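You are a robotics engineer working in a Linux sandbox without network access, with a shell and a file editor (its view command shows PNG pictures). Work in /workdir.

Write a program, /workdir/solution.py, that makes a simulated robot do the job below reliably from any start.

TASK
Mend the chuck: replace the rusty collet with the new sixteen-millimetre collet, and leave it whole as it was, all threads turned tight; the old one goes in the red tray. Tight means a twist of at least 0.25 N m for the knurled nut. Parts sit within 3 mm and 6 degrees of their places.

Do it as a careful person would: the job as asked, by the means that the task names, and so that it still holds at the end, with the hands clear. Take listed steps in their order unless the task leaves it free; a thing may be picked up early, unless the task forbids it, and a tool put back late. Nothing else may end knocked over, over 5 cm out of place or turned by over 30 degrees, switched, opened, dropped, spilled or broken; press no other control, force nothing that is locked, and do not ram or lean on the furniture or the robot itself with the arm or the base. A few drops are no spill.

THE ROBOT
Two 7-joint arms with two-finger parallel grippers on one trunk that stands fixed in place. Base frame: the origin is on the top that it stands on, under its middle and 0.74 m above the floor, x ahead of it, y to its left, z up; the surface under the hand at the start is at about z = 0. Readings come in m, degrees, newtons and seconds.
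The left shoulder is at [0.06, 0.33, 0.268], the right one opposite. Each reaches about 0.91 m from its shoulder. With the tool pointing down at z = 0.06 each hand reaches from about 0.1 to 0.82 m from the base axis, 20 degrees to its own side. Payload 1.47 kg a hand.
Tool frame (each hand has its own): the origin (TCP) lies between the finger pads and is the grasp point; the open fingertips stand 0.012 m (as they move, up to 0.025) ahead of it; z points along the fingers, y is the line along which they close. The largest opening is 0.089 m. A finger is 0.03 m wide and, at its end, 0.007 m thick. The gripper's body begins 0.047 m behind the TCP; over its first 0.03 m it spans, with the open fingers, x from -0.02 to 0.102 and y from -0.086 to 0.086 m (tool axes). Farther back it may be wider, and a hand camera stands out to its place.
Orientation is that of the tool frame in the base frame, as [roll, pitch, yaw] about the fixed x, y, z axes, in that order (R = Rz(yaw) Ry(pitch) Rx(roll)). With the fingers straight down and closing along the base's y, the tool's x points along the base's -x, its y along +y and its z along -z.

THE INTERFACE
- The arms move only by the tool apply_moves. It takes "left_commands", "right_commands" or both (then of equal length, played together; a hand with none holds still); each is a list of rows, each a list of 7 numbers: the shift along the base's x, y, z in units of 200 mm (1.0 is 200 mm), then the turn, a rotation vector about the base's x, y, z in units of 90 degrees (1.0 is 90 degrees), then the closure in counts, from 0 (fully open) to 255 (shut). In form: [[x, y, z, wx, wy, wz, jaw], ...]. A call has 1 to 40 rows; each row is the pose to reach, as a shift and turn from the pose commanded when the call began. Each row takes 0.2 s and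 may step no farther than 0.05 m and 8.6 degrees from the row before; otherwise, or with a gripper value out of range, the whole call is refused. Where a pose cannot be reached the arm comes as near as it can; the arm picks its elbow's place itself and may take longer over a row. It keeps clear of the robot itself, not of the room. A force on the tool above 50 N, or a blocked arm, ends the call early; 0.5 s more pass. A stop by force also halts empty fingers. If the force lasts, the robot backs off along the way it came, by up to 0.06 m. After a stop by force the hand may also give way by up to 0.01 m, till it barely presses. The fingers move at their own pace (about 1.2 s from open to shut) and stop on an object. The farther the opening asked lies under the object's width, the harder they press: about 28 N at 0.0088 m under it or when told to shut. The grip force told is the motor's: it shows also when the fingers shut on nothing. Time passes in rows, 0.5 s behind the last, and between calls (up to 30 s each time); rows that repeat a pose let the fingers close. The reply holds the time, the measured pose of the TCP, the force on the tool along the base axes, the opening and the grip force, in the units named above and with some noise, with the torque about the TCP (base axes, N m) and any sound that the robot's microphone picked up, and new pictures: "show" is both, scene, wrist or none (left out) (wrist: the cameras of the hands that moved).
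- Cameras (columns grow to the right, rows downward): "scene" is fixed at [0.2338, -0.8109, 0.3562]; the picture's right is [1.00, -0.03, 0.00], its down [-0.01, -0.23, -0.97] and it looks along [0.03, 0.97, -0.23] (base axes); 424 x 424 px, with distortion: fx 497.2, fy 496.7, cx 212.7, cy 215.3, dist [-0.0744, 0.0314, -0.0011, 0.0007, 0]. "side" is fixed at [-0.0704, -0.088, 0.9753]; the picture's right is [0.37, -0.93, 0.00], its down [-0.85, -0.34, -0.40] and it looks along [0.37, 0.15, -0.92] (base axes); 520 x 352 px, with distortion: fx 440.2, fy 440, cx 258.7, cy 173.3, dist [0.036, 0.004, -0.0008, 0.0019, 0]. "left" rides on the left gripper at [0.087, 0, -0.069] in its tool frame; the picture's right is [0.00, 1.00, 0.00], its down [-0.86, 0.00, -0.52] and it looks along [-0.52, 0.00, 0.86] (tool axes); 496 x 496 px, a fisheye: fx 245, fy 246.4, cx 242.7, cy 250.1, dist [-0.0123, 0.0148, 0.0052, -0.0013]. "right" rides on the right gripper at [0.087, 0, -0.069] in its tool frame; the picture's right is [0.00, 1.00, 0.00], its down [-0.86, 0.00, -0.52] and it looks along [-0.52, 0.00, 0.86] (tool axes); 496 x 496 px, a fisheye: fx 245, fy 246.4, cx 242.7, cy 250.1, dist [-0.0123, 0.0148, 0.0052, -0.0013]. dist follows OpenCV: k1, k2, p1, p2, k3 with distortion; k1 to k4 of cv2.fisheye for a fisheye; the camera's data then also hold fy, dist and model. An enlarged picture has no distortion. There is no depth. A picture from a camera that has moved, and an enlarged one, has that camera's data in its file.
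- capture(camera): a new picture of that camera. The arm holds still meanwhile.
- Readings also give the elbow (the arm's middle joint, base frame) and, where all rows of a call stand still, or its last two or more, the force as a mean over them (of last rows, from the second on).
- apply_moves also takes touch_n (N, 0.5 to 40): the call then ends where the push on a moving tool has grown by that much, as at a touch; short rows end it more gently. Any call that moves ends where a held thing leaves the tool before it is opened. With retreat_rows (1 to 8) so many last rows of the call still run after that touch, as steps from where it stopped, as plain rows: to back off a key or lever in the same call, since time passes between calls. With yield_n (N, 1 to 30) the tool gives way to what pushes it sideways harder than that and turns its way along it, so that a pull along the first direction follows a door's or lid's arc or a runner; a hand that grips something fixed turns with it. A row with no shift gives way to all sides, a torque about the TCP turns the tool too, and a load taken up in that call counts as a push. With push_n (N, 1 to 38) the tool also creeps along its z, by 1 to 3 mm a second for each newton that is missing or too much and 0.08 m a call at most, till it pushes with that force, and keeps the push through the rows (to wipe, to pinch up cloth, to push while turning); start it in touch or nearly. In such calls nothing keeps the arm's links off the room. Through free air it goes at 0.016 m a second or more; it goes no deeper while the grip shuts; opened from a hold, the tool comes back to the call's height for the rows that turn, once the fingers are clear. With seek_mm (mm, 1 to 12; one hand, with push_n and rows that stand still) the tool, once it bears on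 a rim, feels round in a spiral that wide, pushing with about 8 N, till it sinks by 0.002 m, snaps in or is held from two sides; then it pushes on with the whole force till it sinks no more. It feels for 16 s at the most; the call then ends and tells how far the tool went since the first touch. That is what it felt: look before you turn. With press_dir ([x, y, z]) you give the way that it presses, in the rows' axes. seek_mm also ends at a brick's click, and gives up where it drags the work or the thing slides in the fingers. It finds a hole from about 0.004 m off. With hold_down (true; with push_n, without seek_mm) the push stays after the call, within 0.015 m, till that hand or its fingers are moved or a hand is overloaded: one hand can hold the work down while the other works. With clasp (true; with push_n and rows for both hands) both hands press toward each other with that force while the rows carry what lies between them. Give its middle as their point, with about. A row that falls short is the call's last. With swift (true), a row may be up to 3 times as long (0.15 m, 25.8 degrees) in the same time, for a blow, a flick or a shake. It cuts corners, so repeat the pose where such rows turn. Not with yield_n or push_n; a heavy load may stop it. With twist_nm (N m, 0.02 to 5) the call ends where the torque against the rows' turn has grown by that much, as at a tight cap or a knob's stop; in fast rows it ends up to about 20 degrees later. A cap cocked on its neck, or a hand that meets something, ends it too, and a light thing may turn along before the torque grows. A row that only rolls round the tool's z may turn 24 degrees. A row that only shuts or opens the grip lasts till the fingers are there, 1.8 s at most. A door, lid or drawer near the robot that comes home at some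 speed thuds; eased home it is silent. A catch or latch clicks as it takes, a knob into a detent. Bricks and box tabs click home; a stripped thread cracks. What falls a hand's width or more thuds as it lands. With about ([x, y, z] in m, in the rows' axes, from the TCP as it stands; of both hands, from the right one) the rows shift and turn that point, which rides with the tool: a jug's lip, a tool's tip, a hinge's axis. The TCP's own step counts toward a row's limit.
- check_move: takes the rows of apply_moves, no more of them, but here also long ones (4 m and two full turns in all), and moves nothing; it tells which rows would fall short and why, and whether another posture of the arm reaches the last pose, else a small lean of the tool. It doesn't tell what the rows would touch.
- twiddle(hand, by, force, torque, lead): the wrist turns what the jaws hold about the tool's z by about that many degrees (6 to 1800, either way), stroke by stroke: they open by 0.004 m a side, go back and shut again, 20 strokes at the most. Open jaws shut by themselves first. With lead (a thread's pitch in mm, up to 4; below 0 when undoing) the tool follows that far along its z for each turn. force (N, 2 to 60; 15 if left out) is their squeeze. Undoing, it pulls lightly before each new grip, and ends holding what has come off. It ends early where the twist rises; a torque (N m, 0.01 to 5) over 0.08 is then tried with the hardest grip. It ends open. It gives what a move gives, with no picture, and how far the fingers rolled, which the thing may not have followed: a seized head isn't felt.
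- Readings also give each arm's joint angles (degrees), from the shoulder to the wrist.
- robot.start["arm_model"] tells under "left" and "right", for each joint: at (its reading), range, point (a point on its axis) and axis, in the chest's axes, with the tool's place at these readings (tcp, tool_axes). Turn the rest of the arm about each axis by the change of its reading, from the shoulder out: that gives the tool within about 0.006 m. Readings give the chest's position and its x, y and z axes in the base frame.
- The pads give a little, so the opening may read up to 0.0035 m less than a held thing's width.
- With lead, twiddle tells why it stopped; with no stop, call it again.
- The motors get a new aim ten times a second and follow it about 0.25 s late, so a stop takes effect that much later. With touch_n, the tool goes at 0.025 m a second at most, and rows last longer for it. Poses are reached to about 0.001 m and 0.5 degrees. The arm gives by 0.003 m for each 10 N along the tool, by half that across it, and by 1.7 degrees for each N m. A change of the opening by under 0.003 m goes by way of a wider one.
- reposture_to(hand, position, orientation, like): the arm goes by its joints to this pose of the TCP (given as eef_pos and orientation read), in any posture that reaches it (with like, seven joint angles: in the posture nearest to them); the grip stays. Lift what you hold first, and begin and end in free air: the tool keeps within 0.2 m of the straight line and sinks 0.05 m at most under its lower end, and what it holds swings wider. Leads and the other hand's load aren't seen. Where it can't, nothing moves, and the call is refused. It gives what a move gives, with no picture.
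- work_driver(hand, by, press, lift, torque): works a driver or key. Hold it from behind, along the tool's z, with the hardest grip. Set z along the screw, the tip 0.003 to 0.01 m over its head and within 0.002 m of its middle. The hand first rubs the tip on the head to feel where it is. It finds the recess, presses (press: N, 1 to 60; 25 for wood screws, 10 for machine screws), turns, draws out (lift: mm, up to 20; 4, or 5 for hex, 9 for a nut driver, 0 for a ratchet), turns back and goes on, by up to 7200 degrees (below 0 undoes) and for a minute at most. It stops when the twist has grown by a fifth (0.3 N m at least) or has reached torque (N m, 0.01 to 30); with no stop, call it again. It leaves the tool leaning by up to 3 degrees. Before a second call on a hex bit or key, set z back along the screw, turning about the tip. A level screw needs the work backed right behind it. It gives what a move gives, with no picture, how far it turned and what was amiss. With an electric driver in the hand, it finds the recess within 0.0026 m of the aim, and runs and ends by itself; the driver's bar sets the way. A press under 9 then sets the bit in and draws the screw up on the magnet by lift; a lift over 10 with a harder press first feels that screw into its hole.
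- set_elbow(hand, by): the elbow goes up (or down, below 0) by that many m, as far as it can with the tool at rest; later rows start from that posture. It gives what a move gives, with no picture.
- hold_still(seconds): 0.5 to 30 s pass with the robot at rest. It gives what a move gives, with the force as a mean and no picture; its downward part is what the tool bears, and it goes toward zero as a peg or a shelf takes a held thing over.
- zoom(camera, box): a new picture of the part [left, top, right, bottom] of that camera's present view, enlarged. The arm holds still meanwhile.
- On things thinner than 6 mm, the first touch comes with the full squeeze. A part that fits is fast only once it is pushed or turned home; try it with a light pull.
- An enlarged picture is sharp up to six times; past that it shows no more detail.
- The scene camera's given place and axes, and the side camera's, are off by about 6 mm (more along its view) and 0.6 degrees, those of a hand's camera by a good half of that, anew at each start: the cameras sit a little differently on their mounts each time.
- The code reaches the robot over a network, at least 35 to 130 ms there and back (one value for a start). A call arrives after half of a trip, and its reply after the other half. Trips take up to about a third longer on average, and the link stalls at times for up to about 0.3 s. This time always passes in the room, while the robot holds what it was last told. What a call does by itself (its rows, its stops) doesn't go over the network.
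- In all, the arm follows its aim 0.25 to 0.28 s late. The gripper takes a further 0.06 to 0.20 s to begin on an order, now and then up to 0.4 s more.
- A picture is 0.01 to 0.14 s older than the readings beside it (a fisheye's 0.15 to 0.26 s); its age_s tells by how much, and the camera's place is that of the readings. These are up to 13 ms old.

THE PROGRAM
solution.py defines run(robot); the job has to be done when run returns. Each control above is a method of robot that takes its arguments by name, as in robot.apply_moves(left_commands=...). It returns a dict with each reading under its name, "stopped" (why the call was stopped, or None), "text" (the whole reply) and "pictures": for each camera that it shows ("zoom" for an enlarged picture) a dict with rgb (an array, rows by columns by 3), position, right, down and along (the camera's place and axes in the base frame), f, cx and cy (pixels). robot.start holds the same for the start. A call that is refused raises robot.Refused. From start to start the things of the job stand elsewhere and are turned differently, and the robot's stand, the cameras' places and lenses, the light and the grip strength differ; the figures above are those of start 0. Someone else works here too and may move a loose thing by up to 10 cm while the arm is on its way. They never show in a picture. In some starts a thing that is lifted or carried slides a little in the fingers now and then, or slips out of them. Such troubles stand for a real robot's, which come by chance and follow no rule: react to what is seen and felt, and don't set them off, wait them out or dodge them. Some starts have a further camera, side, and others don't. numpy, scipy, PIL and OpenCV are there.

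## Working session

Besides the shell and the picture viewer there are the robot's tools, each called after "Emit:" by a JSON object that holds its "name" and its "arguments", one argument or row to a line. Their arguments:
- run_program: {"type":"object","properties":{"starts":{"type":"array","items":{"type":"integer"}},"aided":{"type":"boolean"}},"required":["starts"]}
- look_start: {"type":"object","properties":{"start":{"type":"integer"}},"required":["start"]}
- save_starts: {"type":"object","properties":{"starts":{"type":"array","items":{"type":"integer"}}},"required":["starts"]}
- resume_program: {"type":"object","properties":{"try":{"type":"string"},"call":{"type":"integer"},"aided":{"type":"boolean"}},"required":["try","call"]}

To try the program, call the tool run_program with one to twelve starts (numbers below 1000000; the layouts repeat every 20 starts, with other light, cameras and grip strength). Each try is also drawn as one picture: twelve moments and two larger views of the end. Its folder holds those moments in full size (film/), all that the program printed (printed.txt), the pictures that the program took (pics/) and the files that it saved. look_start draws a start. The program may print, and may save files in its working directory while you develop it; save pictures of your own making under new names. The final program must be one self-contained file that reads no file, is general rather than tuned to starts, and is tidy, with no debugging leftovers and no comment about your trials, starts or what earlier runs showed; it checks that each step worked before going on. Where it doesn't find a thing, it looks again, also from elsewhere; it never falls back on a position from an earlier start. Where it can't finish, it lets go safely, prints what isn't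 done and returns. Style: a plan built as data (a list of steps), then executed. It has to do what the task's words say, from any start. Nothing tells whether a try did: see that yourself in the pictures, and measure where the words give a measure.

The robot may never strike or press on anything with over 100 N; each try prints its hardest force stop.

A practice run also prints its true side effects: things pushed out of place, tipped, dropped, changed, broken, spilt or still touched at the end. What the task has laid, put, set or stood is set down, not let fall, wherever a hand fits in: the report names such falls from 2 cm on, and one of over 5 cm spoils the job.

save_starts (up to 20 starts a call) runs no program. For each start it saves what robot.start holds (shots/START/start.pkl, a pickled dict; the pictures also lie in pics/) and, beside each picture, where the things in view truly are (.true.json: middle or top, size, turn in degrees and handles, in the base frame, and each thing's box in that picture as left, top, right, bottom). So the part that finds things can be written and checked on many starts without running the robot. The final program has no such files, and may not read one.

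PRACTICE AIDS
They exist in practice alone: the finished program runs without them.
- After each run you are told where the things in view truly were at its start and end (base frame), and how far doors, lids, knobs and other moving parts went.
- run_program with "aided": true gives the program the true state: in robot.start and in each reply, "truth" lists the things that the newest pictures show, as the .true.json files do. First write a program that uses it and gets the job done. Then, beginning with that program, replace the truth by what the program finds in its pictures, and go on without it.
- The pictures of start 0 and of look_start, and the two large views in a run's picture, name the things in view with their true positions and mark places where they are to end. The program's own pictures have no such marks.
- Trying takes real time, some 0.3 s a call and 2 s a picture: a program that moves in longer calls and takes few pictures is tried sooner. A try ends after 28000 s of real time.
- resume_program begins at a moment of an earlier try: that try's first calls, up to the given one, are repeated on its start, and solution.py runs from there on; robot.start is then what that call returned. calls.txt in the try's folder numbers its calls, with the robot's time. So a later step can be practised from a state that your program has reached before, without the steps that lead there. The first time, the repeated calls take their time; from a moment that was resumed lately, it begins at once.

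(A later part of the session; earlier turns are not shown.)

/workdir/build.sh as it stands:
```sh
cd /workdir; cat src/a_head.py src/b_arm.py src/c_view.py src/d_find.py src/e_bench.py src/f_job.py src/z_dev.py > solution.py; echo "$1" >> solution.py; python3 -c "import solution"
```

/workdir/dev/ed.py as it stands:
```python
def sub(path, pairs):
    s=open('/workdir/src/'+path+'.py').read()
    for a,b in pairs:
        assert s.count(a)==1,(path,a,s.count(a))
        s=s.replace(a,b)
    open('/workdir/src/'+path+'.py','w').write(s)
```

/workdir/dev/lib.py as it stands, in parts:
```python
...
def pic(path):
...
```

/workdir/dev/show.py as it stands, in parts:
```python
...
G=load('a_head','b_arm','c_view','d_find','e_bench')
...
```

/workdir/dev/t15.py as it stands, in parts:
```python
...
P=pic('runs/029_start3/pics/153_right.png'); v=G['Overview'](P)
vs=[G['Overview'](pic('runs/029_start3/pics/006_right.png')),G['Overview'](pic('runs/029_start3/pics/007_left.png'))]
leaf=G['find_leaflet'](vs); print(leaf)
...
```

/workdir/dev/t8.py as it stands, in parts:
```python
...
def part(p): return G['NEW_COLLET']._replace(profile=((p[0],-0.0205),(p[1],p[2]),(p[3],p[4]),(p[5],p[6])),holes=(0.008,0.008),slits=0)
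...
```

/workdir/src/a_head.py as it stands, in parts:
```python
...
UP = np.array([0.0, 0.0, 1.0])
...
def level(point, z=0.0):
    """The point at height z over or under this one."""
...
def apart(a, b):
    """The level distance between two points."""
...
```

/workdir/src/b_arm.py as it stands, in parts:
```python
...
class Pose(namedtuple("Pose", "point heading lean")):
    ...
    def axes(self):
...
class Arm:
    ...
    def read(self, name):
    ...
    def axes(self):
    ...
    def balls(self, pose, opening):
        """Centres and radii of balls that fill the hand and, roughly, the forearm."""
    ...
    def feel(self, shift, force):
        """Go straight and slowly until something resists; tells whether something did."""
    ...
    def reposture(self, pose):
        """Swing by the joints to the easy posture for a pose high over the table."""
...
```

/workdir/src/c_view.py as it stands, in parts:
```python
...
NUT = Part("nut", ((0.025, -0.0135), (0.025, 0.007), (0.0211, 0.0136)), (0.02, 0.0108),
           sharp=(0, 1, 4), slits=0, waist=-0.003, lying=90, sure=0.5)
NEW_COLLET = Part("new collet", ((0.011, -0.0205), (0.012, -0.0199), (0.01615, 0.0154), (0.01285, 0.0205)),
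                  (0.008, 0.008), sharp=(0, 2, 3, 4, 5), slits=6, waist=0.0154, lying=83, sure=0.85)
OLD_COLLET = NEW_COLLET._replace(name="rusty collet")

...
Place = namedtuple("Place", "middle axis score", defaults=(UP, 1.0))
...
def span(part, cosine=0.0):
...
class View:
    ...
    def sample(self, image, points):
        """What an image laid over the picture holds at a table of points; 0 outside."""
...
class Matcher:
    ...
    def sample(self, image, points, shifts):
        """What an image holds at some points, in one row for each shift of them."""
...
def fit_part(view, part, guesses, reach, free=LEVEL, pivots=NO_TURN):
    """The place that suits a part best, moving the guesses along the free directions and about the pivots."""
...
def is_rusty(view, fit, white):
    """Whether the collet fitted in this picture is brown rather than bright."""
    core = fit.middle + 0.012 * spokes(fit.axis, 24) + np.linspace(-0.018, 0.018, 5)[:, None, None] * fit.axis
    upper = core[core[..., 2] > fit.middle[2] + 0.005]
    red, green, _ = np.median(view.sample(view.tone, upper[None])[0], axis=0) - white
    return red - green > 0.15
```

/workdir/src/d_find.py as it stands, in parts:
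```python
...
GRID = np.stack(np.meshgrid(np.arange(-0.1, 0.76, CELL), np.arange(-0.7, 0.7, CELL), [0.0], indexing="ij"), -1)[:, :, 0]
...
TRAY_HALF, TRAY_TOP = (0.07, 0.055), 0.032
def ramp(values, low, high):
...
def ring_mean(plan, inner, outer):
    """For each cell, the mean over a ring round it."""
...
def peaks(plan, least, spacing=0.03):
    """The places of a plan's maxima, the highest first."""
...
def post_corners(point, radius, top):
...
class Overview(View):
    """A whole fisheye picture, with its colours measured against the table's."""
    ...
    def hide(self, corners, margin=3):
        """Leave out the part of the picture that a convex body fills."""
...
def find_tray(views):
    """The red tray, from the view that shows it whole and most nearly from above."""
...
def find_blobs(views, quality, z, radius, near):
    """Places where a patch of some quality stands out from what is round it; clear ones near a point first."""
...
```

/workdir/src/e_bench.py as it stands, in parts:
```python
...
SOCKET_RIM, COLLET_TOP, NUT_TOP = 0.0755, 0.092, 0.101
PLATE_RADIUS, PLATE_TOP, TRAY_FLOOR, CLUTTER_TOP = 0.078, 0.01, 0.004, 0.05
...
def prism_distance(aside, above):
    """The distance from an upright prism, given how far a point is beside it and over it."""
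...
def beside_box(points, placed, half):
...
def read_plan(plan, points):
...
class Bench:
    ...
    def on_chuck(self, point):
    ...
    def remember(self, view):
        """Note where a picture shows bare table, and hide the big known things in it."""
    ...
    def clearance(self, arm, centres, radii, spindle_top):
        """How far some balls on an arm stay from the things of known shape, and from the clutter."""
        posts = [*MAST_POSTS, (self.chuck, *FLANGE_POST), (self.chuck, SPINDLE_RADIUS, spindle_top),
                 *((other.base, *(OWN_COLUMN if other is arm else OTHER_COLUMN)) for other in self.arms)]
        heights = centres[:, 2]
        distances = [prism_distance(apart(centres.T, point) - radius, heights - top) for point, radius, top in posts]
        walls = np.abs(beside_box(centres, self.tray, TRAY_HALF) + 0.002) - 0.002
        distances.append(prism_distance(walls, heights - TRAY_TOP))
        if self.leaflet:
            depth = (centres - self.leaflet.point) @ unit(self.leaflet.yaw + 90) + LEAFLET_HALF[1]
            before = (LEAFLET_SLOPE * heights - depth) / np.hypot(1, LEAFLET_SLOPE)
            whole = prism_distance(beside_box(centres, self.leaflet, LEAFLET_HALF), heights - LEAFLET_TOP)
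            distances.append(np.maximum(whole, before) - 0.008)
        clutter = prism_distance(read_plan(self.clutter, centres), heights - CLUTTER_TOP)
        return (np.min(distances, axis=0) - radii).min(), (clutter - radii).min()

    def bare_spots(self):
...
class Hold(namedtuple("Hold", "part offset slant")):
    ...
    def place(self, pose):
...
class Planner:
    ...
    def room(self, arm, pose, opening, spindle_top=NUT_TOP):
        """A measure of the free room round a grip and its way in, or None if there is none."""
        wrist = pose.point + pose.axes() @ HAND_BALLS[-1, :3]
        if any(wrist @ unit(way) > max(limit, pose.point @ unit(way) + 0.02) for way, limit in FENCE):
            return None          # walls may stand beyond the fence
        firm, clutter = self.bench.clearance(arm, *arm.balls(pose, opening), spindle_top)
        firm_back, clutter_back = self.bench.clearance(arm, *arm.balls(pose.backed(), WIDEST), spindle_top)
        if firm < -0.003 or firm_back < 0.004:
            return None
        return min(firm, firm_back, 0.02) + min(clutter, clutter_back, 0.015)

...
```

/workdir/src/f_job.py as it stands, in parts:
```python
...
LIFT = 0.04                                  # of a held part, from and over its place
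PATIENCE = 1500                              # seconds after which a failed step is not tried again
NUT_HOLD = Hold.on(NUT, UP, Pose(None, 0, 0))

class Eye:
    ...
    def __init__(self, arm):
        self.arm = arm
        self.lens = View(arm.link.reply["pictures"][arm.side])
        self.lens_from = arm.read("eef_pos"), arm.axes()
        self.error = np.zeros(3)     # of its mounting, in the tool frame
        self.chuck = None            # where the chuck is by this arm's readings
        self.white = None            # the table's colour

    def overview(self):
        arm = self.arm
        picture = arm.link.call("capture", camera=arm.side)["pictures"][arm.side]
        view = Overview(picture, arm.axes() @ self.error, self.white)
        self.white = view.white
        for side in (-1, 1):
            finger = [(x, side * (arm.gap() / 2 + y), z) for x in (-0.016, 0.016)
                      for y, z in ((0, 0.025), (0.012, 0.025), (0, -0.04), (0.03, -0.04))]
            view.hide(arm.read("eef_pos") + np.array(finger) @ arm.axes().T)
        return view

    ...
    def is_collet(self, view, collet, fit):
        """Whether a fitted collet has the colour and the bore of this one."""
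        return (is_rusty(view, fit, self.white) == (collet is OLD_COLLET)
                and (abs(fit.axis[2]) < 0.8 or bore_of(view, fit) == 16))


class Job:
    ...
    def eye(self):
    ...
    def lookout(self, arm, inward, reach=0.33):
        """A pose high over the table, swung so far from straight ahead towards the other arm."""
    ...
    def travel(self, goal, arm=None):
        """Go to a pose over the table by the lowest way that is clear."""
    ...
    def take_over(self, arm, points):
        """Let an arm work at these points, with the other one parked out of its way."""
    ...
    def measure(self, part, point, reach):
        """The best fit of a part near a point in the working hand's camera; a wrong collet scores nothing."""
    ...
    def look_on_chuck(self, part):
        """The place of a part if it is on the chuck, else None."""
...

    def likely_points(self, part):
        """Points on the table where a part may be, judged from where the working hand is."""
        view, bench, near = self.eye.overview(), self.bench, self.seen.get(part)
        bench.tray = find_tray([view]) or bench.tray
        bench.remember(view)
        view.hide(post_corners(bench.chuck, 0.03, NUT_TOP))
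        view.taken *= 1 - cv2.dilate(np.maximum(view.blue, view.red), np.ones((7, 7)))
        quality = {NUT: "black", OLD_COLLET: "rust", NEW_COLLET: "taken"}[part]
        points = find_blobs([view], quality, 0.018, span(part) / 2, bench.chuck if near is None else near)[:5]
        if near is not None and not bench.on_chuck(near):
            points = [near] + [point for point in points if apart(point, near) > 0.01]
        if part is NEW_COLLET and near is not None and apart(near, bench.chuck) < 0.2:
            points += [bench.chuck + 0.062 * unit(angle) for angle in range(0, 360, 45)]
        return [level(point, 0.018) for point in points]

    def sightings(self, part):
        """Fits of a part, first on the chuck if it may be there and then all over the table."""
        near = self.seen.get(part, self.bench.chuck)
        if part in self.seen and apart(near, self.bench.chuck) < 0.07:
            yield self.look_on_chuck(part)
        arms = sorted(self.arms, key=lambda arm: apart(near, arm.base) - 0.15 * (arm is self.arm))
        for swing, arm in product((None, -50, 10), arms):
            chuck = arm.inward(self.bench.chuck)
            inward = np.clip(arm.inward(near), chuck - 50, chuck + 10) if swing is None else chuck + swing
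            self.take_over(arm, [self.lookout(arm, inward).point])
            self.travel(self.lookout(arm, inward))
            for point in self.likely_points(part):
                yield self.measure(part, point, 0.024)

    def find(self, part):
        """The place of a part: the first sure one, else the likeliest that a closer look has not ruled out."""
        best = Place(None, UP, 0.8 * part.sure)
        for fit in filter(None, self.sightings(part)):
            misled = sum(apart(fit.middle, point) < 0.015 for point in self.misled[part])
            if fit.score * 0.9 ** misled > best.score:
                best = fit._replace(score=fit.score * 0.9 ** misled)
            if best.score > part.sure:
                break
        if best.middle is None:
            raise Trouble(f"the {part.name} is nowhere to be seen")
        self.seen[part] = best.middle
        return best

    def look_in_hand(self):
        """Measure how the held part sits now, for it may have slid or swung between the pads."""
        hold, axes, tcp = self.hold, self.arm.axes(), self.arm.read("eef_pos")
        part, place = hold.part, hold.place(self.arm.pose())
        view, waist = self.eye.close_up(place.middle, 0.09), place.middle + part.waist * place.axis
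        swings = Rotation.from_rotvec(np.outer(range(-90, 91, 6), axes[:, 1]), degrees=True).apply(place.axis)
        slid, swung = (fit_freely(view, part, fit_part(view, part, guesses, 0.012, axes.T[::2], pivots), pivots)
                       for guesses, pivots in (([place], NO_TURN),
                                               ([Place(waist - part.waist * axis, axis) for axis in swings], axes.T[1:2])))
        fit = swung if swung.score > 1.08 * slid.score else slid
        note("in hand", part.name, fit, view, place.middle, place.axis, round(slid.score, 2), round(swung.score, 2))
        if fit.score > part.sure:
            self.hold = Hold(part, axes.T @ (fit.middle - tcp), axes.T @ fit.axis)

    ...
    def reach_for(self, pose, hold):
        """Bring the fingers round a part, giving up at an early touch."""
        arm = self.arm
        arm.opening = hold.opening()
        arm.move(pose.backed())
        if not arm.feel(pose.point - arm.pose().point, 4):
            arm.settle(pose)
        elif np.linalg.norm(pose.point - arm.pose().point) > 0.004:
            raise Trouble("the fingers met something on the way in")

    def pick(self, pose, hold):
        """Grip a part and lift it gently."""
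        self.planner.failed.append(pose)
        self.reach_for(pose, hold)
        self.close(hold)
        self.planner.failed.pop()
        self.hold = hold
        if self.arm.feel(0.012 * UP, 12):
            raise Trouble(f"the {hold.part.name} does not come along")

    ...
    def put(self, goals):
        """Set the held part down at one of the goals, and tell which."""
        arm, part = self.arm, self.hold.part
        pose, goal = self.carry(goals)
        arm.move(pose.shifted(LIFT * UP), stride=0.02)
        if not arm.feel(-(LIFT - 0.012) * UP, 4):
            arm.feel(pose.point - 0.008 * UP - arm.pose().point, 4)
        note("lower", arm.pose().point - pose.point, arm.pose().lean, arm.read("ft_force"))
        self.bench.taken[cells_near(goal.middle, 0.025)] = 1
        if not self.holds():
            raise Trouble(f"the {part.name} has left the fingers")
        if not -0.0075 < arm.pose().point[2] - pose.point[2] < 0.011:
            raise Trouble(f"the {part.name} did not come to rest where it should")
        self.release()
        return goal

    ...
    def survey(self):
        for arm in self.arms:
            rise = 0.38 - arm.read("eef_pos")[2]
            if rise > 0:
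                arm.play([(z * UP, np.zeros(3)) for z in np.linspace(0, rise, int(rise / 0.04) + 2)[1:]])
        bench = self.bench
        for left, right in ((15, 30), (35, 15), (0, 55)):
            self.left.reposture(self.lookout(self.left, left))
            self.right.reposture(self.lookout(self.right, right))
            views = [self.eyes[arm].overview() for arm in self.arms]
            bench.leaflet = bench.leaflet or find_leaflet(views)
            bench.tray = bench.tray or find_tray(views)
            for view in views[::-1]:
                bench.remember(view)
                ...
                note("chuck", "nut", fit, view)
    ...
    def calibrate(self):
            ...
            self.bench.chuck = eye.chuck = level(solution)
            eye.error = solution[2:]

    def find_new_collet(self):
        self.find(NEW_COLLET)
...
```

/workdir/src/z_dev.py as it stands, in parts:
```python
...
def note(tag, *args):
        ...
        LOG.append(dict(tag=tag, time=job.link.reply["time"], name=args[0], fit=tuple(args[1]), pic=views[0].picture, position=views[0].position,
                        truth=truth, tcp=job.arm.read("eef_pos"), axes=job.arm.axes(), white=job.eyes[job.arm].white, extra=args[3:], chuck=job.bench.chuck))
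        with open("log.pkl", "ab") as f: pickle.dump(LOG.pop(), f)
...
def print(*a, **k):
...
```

View /workdir/view/a.png

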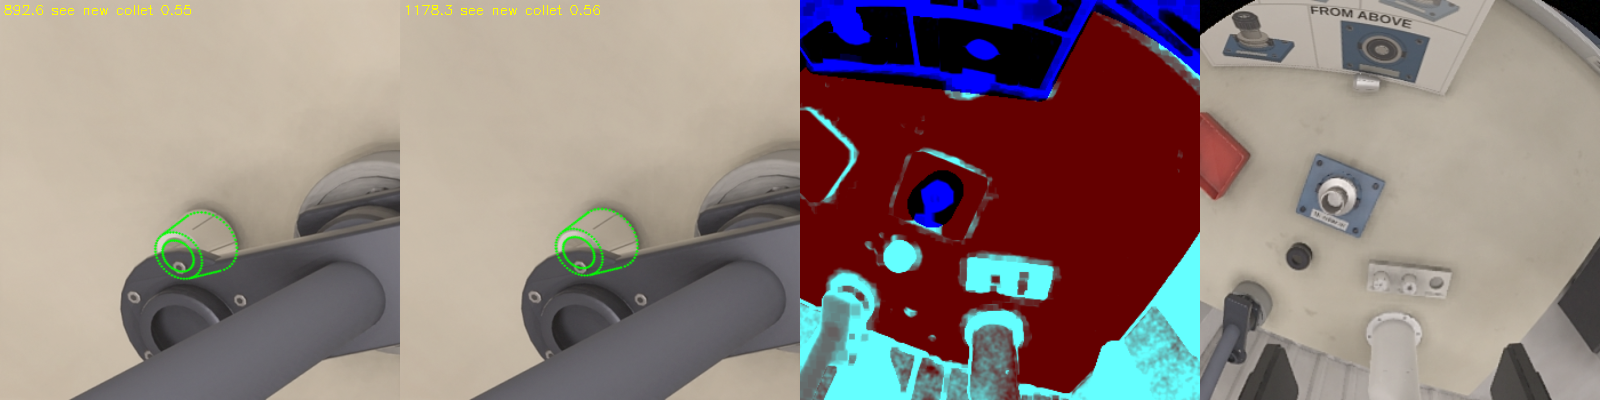

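```bash
cd /workdir && python3 - <<'E'
import sys; sys.path.insert(0,'dev')
from ed import sub
sub('c_view',[
('lying=83, sure=0.85)','lying=83, sure=0.8)'),
('OLD_COLLET = NEW_COLLET._replace(name="rusty collet")','OLD_COLLET = NEW_COLLET._replace(name="rusty collet", sure=0.7)'),
('"""Whether the collet fitted in this picture is brown rather than bright."""','"""Whether the collet fitted in this picture is brown, rather than bright or the tray\'s red."""'),
('    return red - green > 0.15\n','    return 0.12 < red - green < 0.6\n'),
])
open('src/d_find.py','a').write('''

def find_changes(before, view):
    """Places where a thing as small as a part has come or gone between two pictures from one pose."""
    def detail(picture):
        plan = picture.sample(picture.tone, GRID + 0.015 * UP)
        return cv2.GaussianBlur(plan, (0, 0), 1) - cv2.GaussianBlur(plan, (0, 0), 15)

    old, new, square = detail(before), detail(view), np.ones((3, 3))
    changed = ramp(np.maximum(new - cv2.dilate(old, square), cv2.erode(old, square) - new).max(2), 0.03, 0.1)
    return peaks(ring_mean(changed, 0.0, 0.018) - 1.5 * ring_mean(changed, 0.04, 0.06), 0.15)
''')
sub('e_bench',[
('''        """How far some balls on an arm stay from the things of known shape, and from the clutter."""''',
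 '''        """How far some balls on an arm stay from what they must not touch, and from what they should not."""'''),
('''        distances = [prism_distance(apart(centres.T, point) - radius, heights - top) for point, radius, top in posts]
        walls = np.abs(beside_box(centres, self.tray, TRAY_HALF) + 0.002) - 0.002
        distances.append(prism_distance(walls, heights - TRAY_TOP))
''','''        fixed = [prism_distance(apart(centres.T, point) - radius, heights - top) for point, radius, top in posts]
        walls = np.abs(beside_box(centres, self.tray, TRAY_HALF) + 0.002) - 0.002
        loose = prism_distance(walls, heights - TRAY_TOP)
'''),
('''            distances.append(np.maximum(whole, before) - 0.008)
        clutter = prism_distance(read_plan(self.clutter, centres), heights - CLUTTER_TOP)
        return (np.min(distances, axis=0) - radii).min(), (clutter - radii).min()
''','''            loose = np.minimum(loose, np.maximum(whole, before) - 0.008)
        brushed = loose + 0.014 * (heights < 0.045)      # fingertips may brush what gives way
        clutter = prism_distance(read_plan(self.clutter, centres), heights - CLUTTER_TOP)
        return (np.min([*fixed, brushed], axis=0) - radii).min(), (np.minimum(loose, clutter) - radii).min()
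'''),
('''        firm, clutter = self.bench.clearance(arm, *arm.balls(pose, opening), spindle_top)
        firm_back, clutter_back =''','''        firm, soft = self.bench.clearance(arm, *arm.balls(pose, opening), spindle_top)
        firm_back, soft_back ='''),
('min(clutter, clutter_back, 0.015)','min(soft, soft_back, 0.015)'),
])
s=open('src/f_job.py').read()
a=s.index('    def likely_points(self'); b=s.index('    def find(self')
s=s[:a]+'''    def likely_points(self, part):
        """Points on the table where a part may be, judged from where the working hand is."""
        view, bench, near, first = self.eye.overview(), self.bench, self.seen.get(part), self.eye.first
        bench.tray = find_tray([view]) or bench.tray
        bench.remember(view)
        view.hide(post_corners(bench.chuck, 0.03, NUT_TOP))
        view.taken *= 1 - cv2.dilate(np.maximum(view.blue, view.red), np.ones((7, 7)))
        quality = {NUT: "black", OLD_COLLET: "rust", NEW_COLLET: "taken"}[part]
        blobs = find_blobs([view], quality, 0.018, span(part) / 2, bench.chuck if near is None else near)[:5]
        changes = find_changes(first, view)[:6] if np.linalg.norm(first.position - view.position) < 0.015 else []
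        note("points", np.array(changes)[:, :2].tolist() if changes else None)
        tried = [self.seen[other] for other in self.seen if other is not part and not bench.on_chuck(self.seen[other])]
        for point in ([] if near is None or bench.on_chuck(near) else [near]) + blobs[:1] + changes + blobs[1:]:
            if all(apart(point, other) > 0.012 for other in tried):
                tried.append(point)
                yield level(point, 0.018)

    def sightings(self, part):
        """Fits of a part, first on the chuck if it may be there and then all over the table."""
        near = self.seen.get(part, self.bench.chuck)
        if part in self.seen and apart(near, self.bench.chuck) < 0.07:
            yield self.look_on_chuck(part)
        arms = sorted(self.arms, key=lambda arm: apart(near, arm.base) - 0.15 * (arm is self.arm))
        for swings, arm in product(LOOKOUTS, arms):
            pose = self.lookout(arm, swings[arm.side])
            self.take_over(arm, [pose.point])
            self.travel(pose)
            for point in self.likely_points(part):
                yield self.measure(part, point, 0.024)

'''+s[b:]
a=s.index('        slid, swung = ('); b=s.index('        if fit.score > part.sure:\n            self.hold')
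s=s[:a]+'''        guesses = [Place(waist - part.waist * axis, axis) for axis in swings]
        moved = fit_part(view, part, guesses, 0.012, axes.T[::2], axes.T[1:2])
        moved, kept = (fit_part(view, part, [guess], 0.001, axes.T) for guess in (moved, place))
        fit = moved if moved.score > 1.12 * kept.score else kept
        note("in hand", part.name, fit, view, place.middle, place.axis, round(kept.score, 2), round(moved.score, 2))
'''+s[b:]
open('src/f_job.py','w').write(s)
sub('f_job',[
('''NUT_HOLD = Hold''','''LOOKOUTS = ({"left": 15, "right": 30}, {"left": 55, "right": 0}, {"left": 0, "right": 60})
NUT_HOLD = Hold'''),
('''        self.white = None            # the table's colour
''','''        self.first = None            # its first overview
'''),
('''        view = Overview(picture, arm.axes() @ self.error, self.white)
        self.white = view.white
''','''        view = Overview(picture, arm.axes() @ self.error, self.first and self.first.white)
        self.first = self.first or view
'''),
('is_rusty(view, fit, self.white)','is_rusty(view, fit, self.first.white)'),
('''            eye.error = solution[2:]
''','''            eye.error = solution[2:]
            eye.first.position += self.lookout(arm, LOOKOUTS[0][arm.side]).axes() @ eye.error
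'''),
('''        for left, right in ((15, 30), (35, 15), (0, 55)):
            self.left.reposture(self.lookout(self.left, left))
            self.right.reposture(self.lookout(self.right, right))
''','''        for swings in LOOKOUTS:
            for arm in sorted(self.arms, key=lambda arm: swings[arm.side]):
                arm.reposture(self.lookout(arm, swings[arm.side]))
'''),
('''        if not arm.feel(-(LIFT - 0.012) * UP, 4):
            arm.feel(pose.point - 0.008 * UP - arm.pose().point, 4)
''','''        touched = any(arm.feel(pose.point + z * UP - arm.pose().point, 4) for z in (0.012, -0.008, -0.04))
'''),
('if not -0.0075 < arm.pose().point[2] - pose.point[2] < 0.011:','if not touched or arm.pose().point[2] > pose.point[2] + 0.011:'),
('np.linalg.norm(pose.point - arm.pose().point) > 0.004:','np.linalg.norm(pose.point - arm.pose().point) > 0.009:'),
('''        self.hold = hold
        if self.arm.feel''','''        self.hold = hold._replace(offset=hold.offset + [1, 0, 1] * ((pose.point - self.arm.pose().point) @ pose.axes()))
        if self.arm.feel'''),
])
sub('z_dev',[('white=job.eyes[job.arm].white','white=job.eyes[job.arm].first and job.eyes[job.arm].first.white')])
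E
cat > dev/t16.py <<'E'
from show import *
import time
a=G['Overview'](pic('runs/029_start3/pics/006_right.png'))
for f in sorted(glob.glob('runs/029_start[23]/pics/*_right.png'))+sorted(glob.glob('runs/029_start[23]/pics/*_left.png')):
    v=G['Overview'](pic(f)); a=G['Overview'](pic(f[:f.rindex('/')]+('/006_right.png' if 'right' in f else '/007_left.png')))
    d=np.linalg.norm(a.position-v.position)
    if 0<d<0.06: print(f[8:],round(d,3),np.array(G['find_changes'](a,v))[:8,:2].round(3).tolist())
E
sh build.sh; cd dev; python3 t16.py
```

```text
_start3/pics/153_right.png 0.032 [[0.482, -0.07], [-0.08, 0.462], [0.368, -0.252], [0.302, 0.082], [-0.084, -0.54], [0.288, -0.684], [0.274, -0.116], [-0.086, 0.082]]
_start3/pics/271_right.png 0.032 [[0.482, -0.072], [0.366, -0.252], [-0.086, -0.54], [0.306, -0.662], [-0.086, 0.082], [0.302, 0.084], [0.728, -0.232], [0.278, -0.154]]
_start3/pics/214_left.png 0.031 [[0.484, -0.056], [0.368, -0.246], [-0.084, 0.428], [0.738, 0.382], [0.288, 0.084], [0.26, 0.226], [0.742, -0.562], [-0.084, 0.282]]
_start3/pics/326_left.png 0.03 [[0.484, -0.058], [0.368, -0.244], [-0.084, 0.43], [0.736, 0.38], [0.268, 0.212], [0.288, 0.084], [0.742, -0.562], [-0.086, 0.282]]
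_start3/pics/416_left.png 0.031 [[0.726, 0.682], [0.482, -0.054], [0.368, -0.246], [-0.084, 0.43], [0.246, 0.22], [0.736, 0.396], [0.27, 0.088], [0.742, 0.188]]
_start3/pics/528_left.png 0.032 [[0.73, 0.682], [0.484, -0.054], [0.368, -0.244], [-0.084, 0.43], [0.26, 0.226], [0.736, 0.388], [0.282, 0.086], [-0.086, 0.282]]
```

```bash
cd /workdir && ls && wc -l src/* && cat build.sh && cat src/a_head.py src/b_arm.py
```

```text
build.sh
dev
old
pics
runs
shots
solution.py
src
start0
view
   50 src/a_head.py
  210 src/b_arm.py
  228 src/c_view.py
  139 src/d_find.py
  250 src/e_bench.py
  558 src/f_job.py
   72 src/z_dev.py
 1507 total
cd /workdir; cat src/a_head.py src/b_arm.py src/c_view.py src/d_find.py src/e_bench.py src/f_job.py src/z_dev.py > solution.py; echo "$1" >> solution.py; python3 -c "import solution"
"""Replace the rusty collet of the chuck by the new 16 mm collet.

Lengths are in metres and angles in degrees, in the robot's base frame.
"""
from collections import namedtuple
from itertools import product

import cv2
import numpy as np
from scipy import ndimage
from scipy.spatial.transform import Rotation

UP = np.array([0.0, 0.0, 1.0])


class Trouble(Exception):
    """A step did not go as expected."""


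def unit(angle):
    """The level unit vector at this angle from the base's x."""
    return np.array([np.cos(np.radians(angle)), np.sin(np.radians(angle)), 0.0])


def bearing(vector):
    return np.degrees(np.arctan2(vector[1], vector[0]))


def tilted(tilt, heading):
    """The upright unit vector after it is tipped by the tilt towards the heading."""
    return np.sin(np.radians(tilt)) * unit(heading) + np.cos(np.radians(tilt)) * UP


def angle_between(a, b):
    return np.degrees(np.arccos(np.clip(a @ b, -1, 1)))


def wrap(angle):
    return (angle + 180) % 360 - 180


def level(point, z=0.0):
    """The point at height z over or under this one."""
    return np.array([point[0], point[1], z])


def apart(a, b):
    """The level distance between two points."""
    return np.hypot(a[0] - b[0], a[1] - b[1])


# ---------------------------------------------------------------- the arms

WIDEST, BACK_OFF = 0.089, 0.045
HAND_BALLS = np.array([          # x, y, z and radius in the tool frame
    [0.087, 0.0, -0.069, 0.024], [0.055, 0.0, -0.1, 0.02],
    [0.0, 0.025, -0.1, 0.035], [0.0, -0.025, -0.1, 0.035],
    [0.0, 0.0, -0.15, 0.055], [0.0, 0.0, -0.21, 0.05], [0.0, 0.0, -0.27, 0.055]])
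FINGER_BALLS = np.array([        # the same, with y counted from the pad
    [0.008, 0.004, 0.016, 0.008], [-0.008, 0.004, 0.016, 0.008],
    [0.0, 0.008, -0.008, 0.016], [0.0, 0.02, -0.045, 0.022]])


class Pose(namedtuple("Pose", "point heading lean")):
    """A pose of the tool: its camera stands out towards the heading and dips by the lean."""

    def axes(self):
        return Rotation.from_euler("xyz", [180, self.lean, self.heading], degrees=True).as_matrix()

    def at(self, z):
        return self._replace(point=level(self.point, z))

    def shifted(self, shift):
        return self._replace(point=self.point + shift)

    def backed(self):
        """The pose from which the hand looks at a grip and goes in for it."""
        return self.shifted(BACK_OFF * tilted(self.lean / 2, self.heading))


class Link:
    """The robot with its newest readings."""

    def __init__(self, robot):
        self.robot = robot
        self.reply = dict(robot.start)
        self.knocks = 0          # how often an arm was stopped on a way that should have been free

    def call(self, control, **arguments):
        try:
            self.reply.update(getattr(self.robot, control)(**arguments))
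        except self.robot.Refused as refusal:
            raise Trouble(f"{control} was refused: {refusal}")
        return self.reply


class Chain:
    """The joints of one arm."""

    def __init__(self, start, side):
        model = start["arm_model"][side]
        chest, origin = np.array(start["chest axes"]), np.array(start["chest position"])
        self.zero = np.array(model["at"])
        self.points = np.array(model["point"]) @ chest + origin
        self.axes = np.array(model["axis"]) @ chest
        self.tcp = np.array(model["tcp"]) @ chest + origin
        self.tool = (np.array(model["tool_axes"]) @ chest).T

    def forward(self, angles):
        """The tool's place and axes, and a point on and the axis of each joint."""
        turns = Rotation.from_rotvec(self.axes * (angles - self.zero)[:, None], degrees=True)
        whole, shift, points, axes = np.eye(3), np.zeros(3), [], []
        for turn, point, axis in zip(turns.as_matrix(), self.points, self.axes):
            points.append(whole @ point + shift)
            axes.append(whole @ axis)
            shift = shift + whole @ (point - turn @ point)
            whole = whole @ turn
        return whole @ self.tcp + shift, whole @ self.tool, np.array(points), np.array(axes)

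    def inverse(self, pose, guess):
        """Joint angles for the pose with the third joint as in the guess, or None."""
        angles, free, goal = np.array(guess, float), [0, 1, 3, 4, 5, 6], pose.axes()
        for _ in range(25):
            tcp, tool, points, axes = self.forward(angles)
            error = np.r_[pose.point - tcp, 0.3 * Rotation.from_matrix(goal @ tool.T).as_rotvec()]
            if np.abs(error).max() < 5e-4:
                return angles
            slope = np.vstack([np.cross(axes, tcp - points).T, 0.3 * axes.T])[:, free]
            step = np.degrees(np.linalg.solve(slope.T @ slope + 1e-4 * np.eye(6), slope.T @ error))
            angles[free] += step * min(1, 25 / np.abs(step).max())
        return None


class Arm:
    """One arm with its gripper and camera. It always works with the elbow over its column."""

    def __init__(self, link, side):
        self.link, self.side = link, side
        self.sign = 1 if side == "right" else -1
        self.chain = Chain(link.reply, side)
        self.base = level(self.chain.points[0])
        self.opening = WIDEST

    def read(self, name):
        return np.array(self.link.reply[f"{self.side}_{name}"], float)

    def axes(self):
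        return Rotation.from_euler("xyz", self.read("orientation"), degrees=True).as_matrix()

    def pose(self):
        x, y, z = self.axes().T
        return Pose(self.read("eef_pos"), bearing([-y[1], y[0]]), np.degrees(np.arctan2(-x[2], -z[2])))

    def gap(self):
        return float(self.read("finger_gap"))

    def outward(self, point):
        """The direction from the arm's column to the point."""
        return bearing(point - self.base)

    def inward(self, point):
        """The same, counted towards the other arm."""
        return self.sign * self.outward(point)

    def posture(self, pose):
        """The joint angles that reach the pose with ease, or None."""
        outward = self.outward(pose.point)
        wrist = -self.sign * wrap(pose.heading - outward)
        flat = max(-pose.lean, 0) / 60         # a flat hand needs the elbow's help and more of the wrist
        elbow = 35 * flat * np.sin(np.radians(wrist))
        angles = self.chain.inverse(pose, [self.sign * outward - elbow, 0, elbow, 130, 0, 50, wrist])
        if angles is None or not (-42 < angles[1] < 100 and 40 < angles[3] < 174):
            return None
        return angles if abs(angles[4]) < 100 and angles[5] > -80 and abs(angles[6]) < 142 + 24 * flat else None

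    def balls(self, pose, opening):
        """Centres and radii of balls that fill the hand and, roughly, the forearm."""
        finger = FINGER_BALLS + [0, opening / 2, 0, 0]
        balls = np.vstack([finger, finger * [1, -1, 1, 1], HAND_BALLS])
        centres = pose.point + balls[:, :3] @ pose.axes().T
        forearm = np.linspace(centres[-1], level(self.base, 0.56), 6)[1:4]
        return np.vstack([centres, forearm]), np.r_[balls[:, 3], [0.05] * 3]

    def between(self, start, end, stride):
        """Poses from start to end, swinging round the column."""
        def polar(pose):
            outward = self.outward(pose.point)
            return np.array([apart(pose.point, self.base), outward, pose.point[2],
                             wrap(pose.heading - outward), pose.lean])

        a, b = polar(start), polar(end)
        reach, swing, rise, roll, lean = b - a
        length = np.linalg.norm([reach, np.radians(swing) * max(a[0], b[0]), rise])
        count = int(np.ceil(max(length / stride, np.hypot(swing + roll, lean) / 7.5, 1e-6)))
        return [Pose(self.base + r * unit(outward) + z * UP, outward + heading, lean)
                for r, outward, z, heading, lean in np.linspace(a, b, count + 1)[1:]]

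    def play(self, rows, **options):
        """Play rows of shift and rotation vector; tells why they were stopped, if so."""
        closure = 255 * (1 - self.opening / WIDEST)
        rows = [[float(v) for v in (*np.divide(shift, 0.2), *np.divide(turn, 90), closure)]
                for shift, turn in rows]
        return self.link.call("apply_moves", **{f"{self.side}_commands": rows}, **options)["stopped"]

    def follow(self, poses, **options):
        for first in range(0, len(poses), 20):
            here, axes = self.read("eef_pos"), self.axes()
            rows = [(pose.point - here, Rotation.from_matrix(pose.axes() @ axes.T).as_rotvec(degrees=True))
                    for pose in poses[first:first + 20]]
            stopped = self.play(rows + rows[-1:], **options)
            if stopped:
                return stopped
        return None

    def move(self, *stations, stride=0.04):
        """Go through the stations in free air."""
        starts = (self.pose(),) + stations
        stopped = self.follow([pose for a, b in zip(starts, stations) for pose in self.between(a, b, stride)])
        if stopped:
            self.link.knocks += "left the tool" not in stopped
            raise Trouble(f"the {self.side} arm was stopped: {stopped}")
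        if np.linalg.norm(self.read("eef_pos") - stations[-1].point) > 0.012:
            raise Trouble(f"the {self.side} arm fell short")

    def settle(self, pose):
        """Reach a pose near by as exactly as the arm can."""
        for _ in range(2):
            if np.linalg.norm(self.read("eef_pos") - pose.point) < 0.0007:
                return
            self.move(pose, stride=0.015)

    def feel(self, shift, force):
        """Go straight and slowly until something resists; tells whether something did."""
        shares = np.linspace(0, 1, int(np.linalg.norm(shift) / 0.004) + 2)[1:]
        return bool(self.play([(shift * share, np.zeros(3)) for share in shares], touch_n=force))

    def roll(self, angle, rise=0.0, stride=22.5, **options):
        """Turn about the upright; tells whether the twist stopped it."""
        shares = np.linspace(0, 1, int(np.ceil(abs(angle) / stride)) + 1)[1:]
        return bool(self.play([(UP * rise * share, UP * angle * share) for share in shares], **options))

    def set_fingers(self, opening):
        self.opening = opening
        self.play([(np.zeros(3), np.zeros(3))])
        return self.gap()

    def centre_elbow(self):
        """Bring the elbow back over the column if it has wandered to one side."""
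        wrist = self.chain.forward(self.read("joint angles"))[2][5]
        if abs((self.read("elbow") - self.base) @ unit(self.outward(wrist) + 90)) > 0.045:
            self.link.call("set_elbow", hand=self.side, by=0.1)

    def reposture(self, pose):
        """Swing by the joints to the easy posture for a pose high over the table."""
        self.link.call("reposture_to", hand=self.side, position=pose.point.tolist(),
                       orientation=[180.0, float(pose.lean), float(wrap(pose.heading))],
                       like=self.posture(pose).tolist())
        if self.link.reply["stopped"]:
            raise Trouble(f"the {self.side} arm was stopped: {self.link.reply['stopped']}")
```

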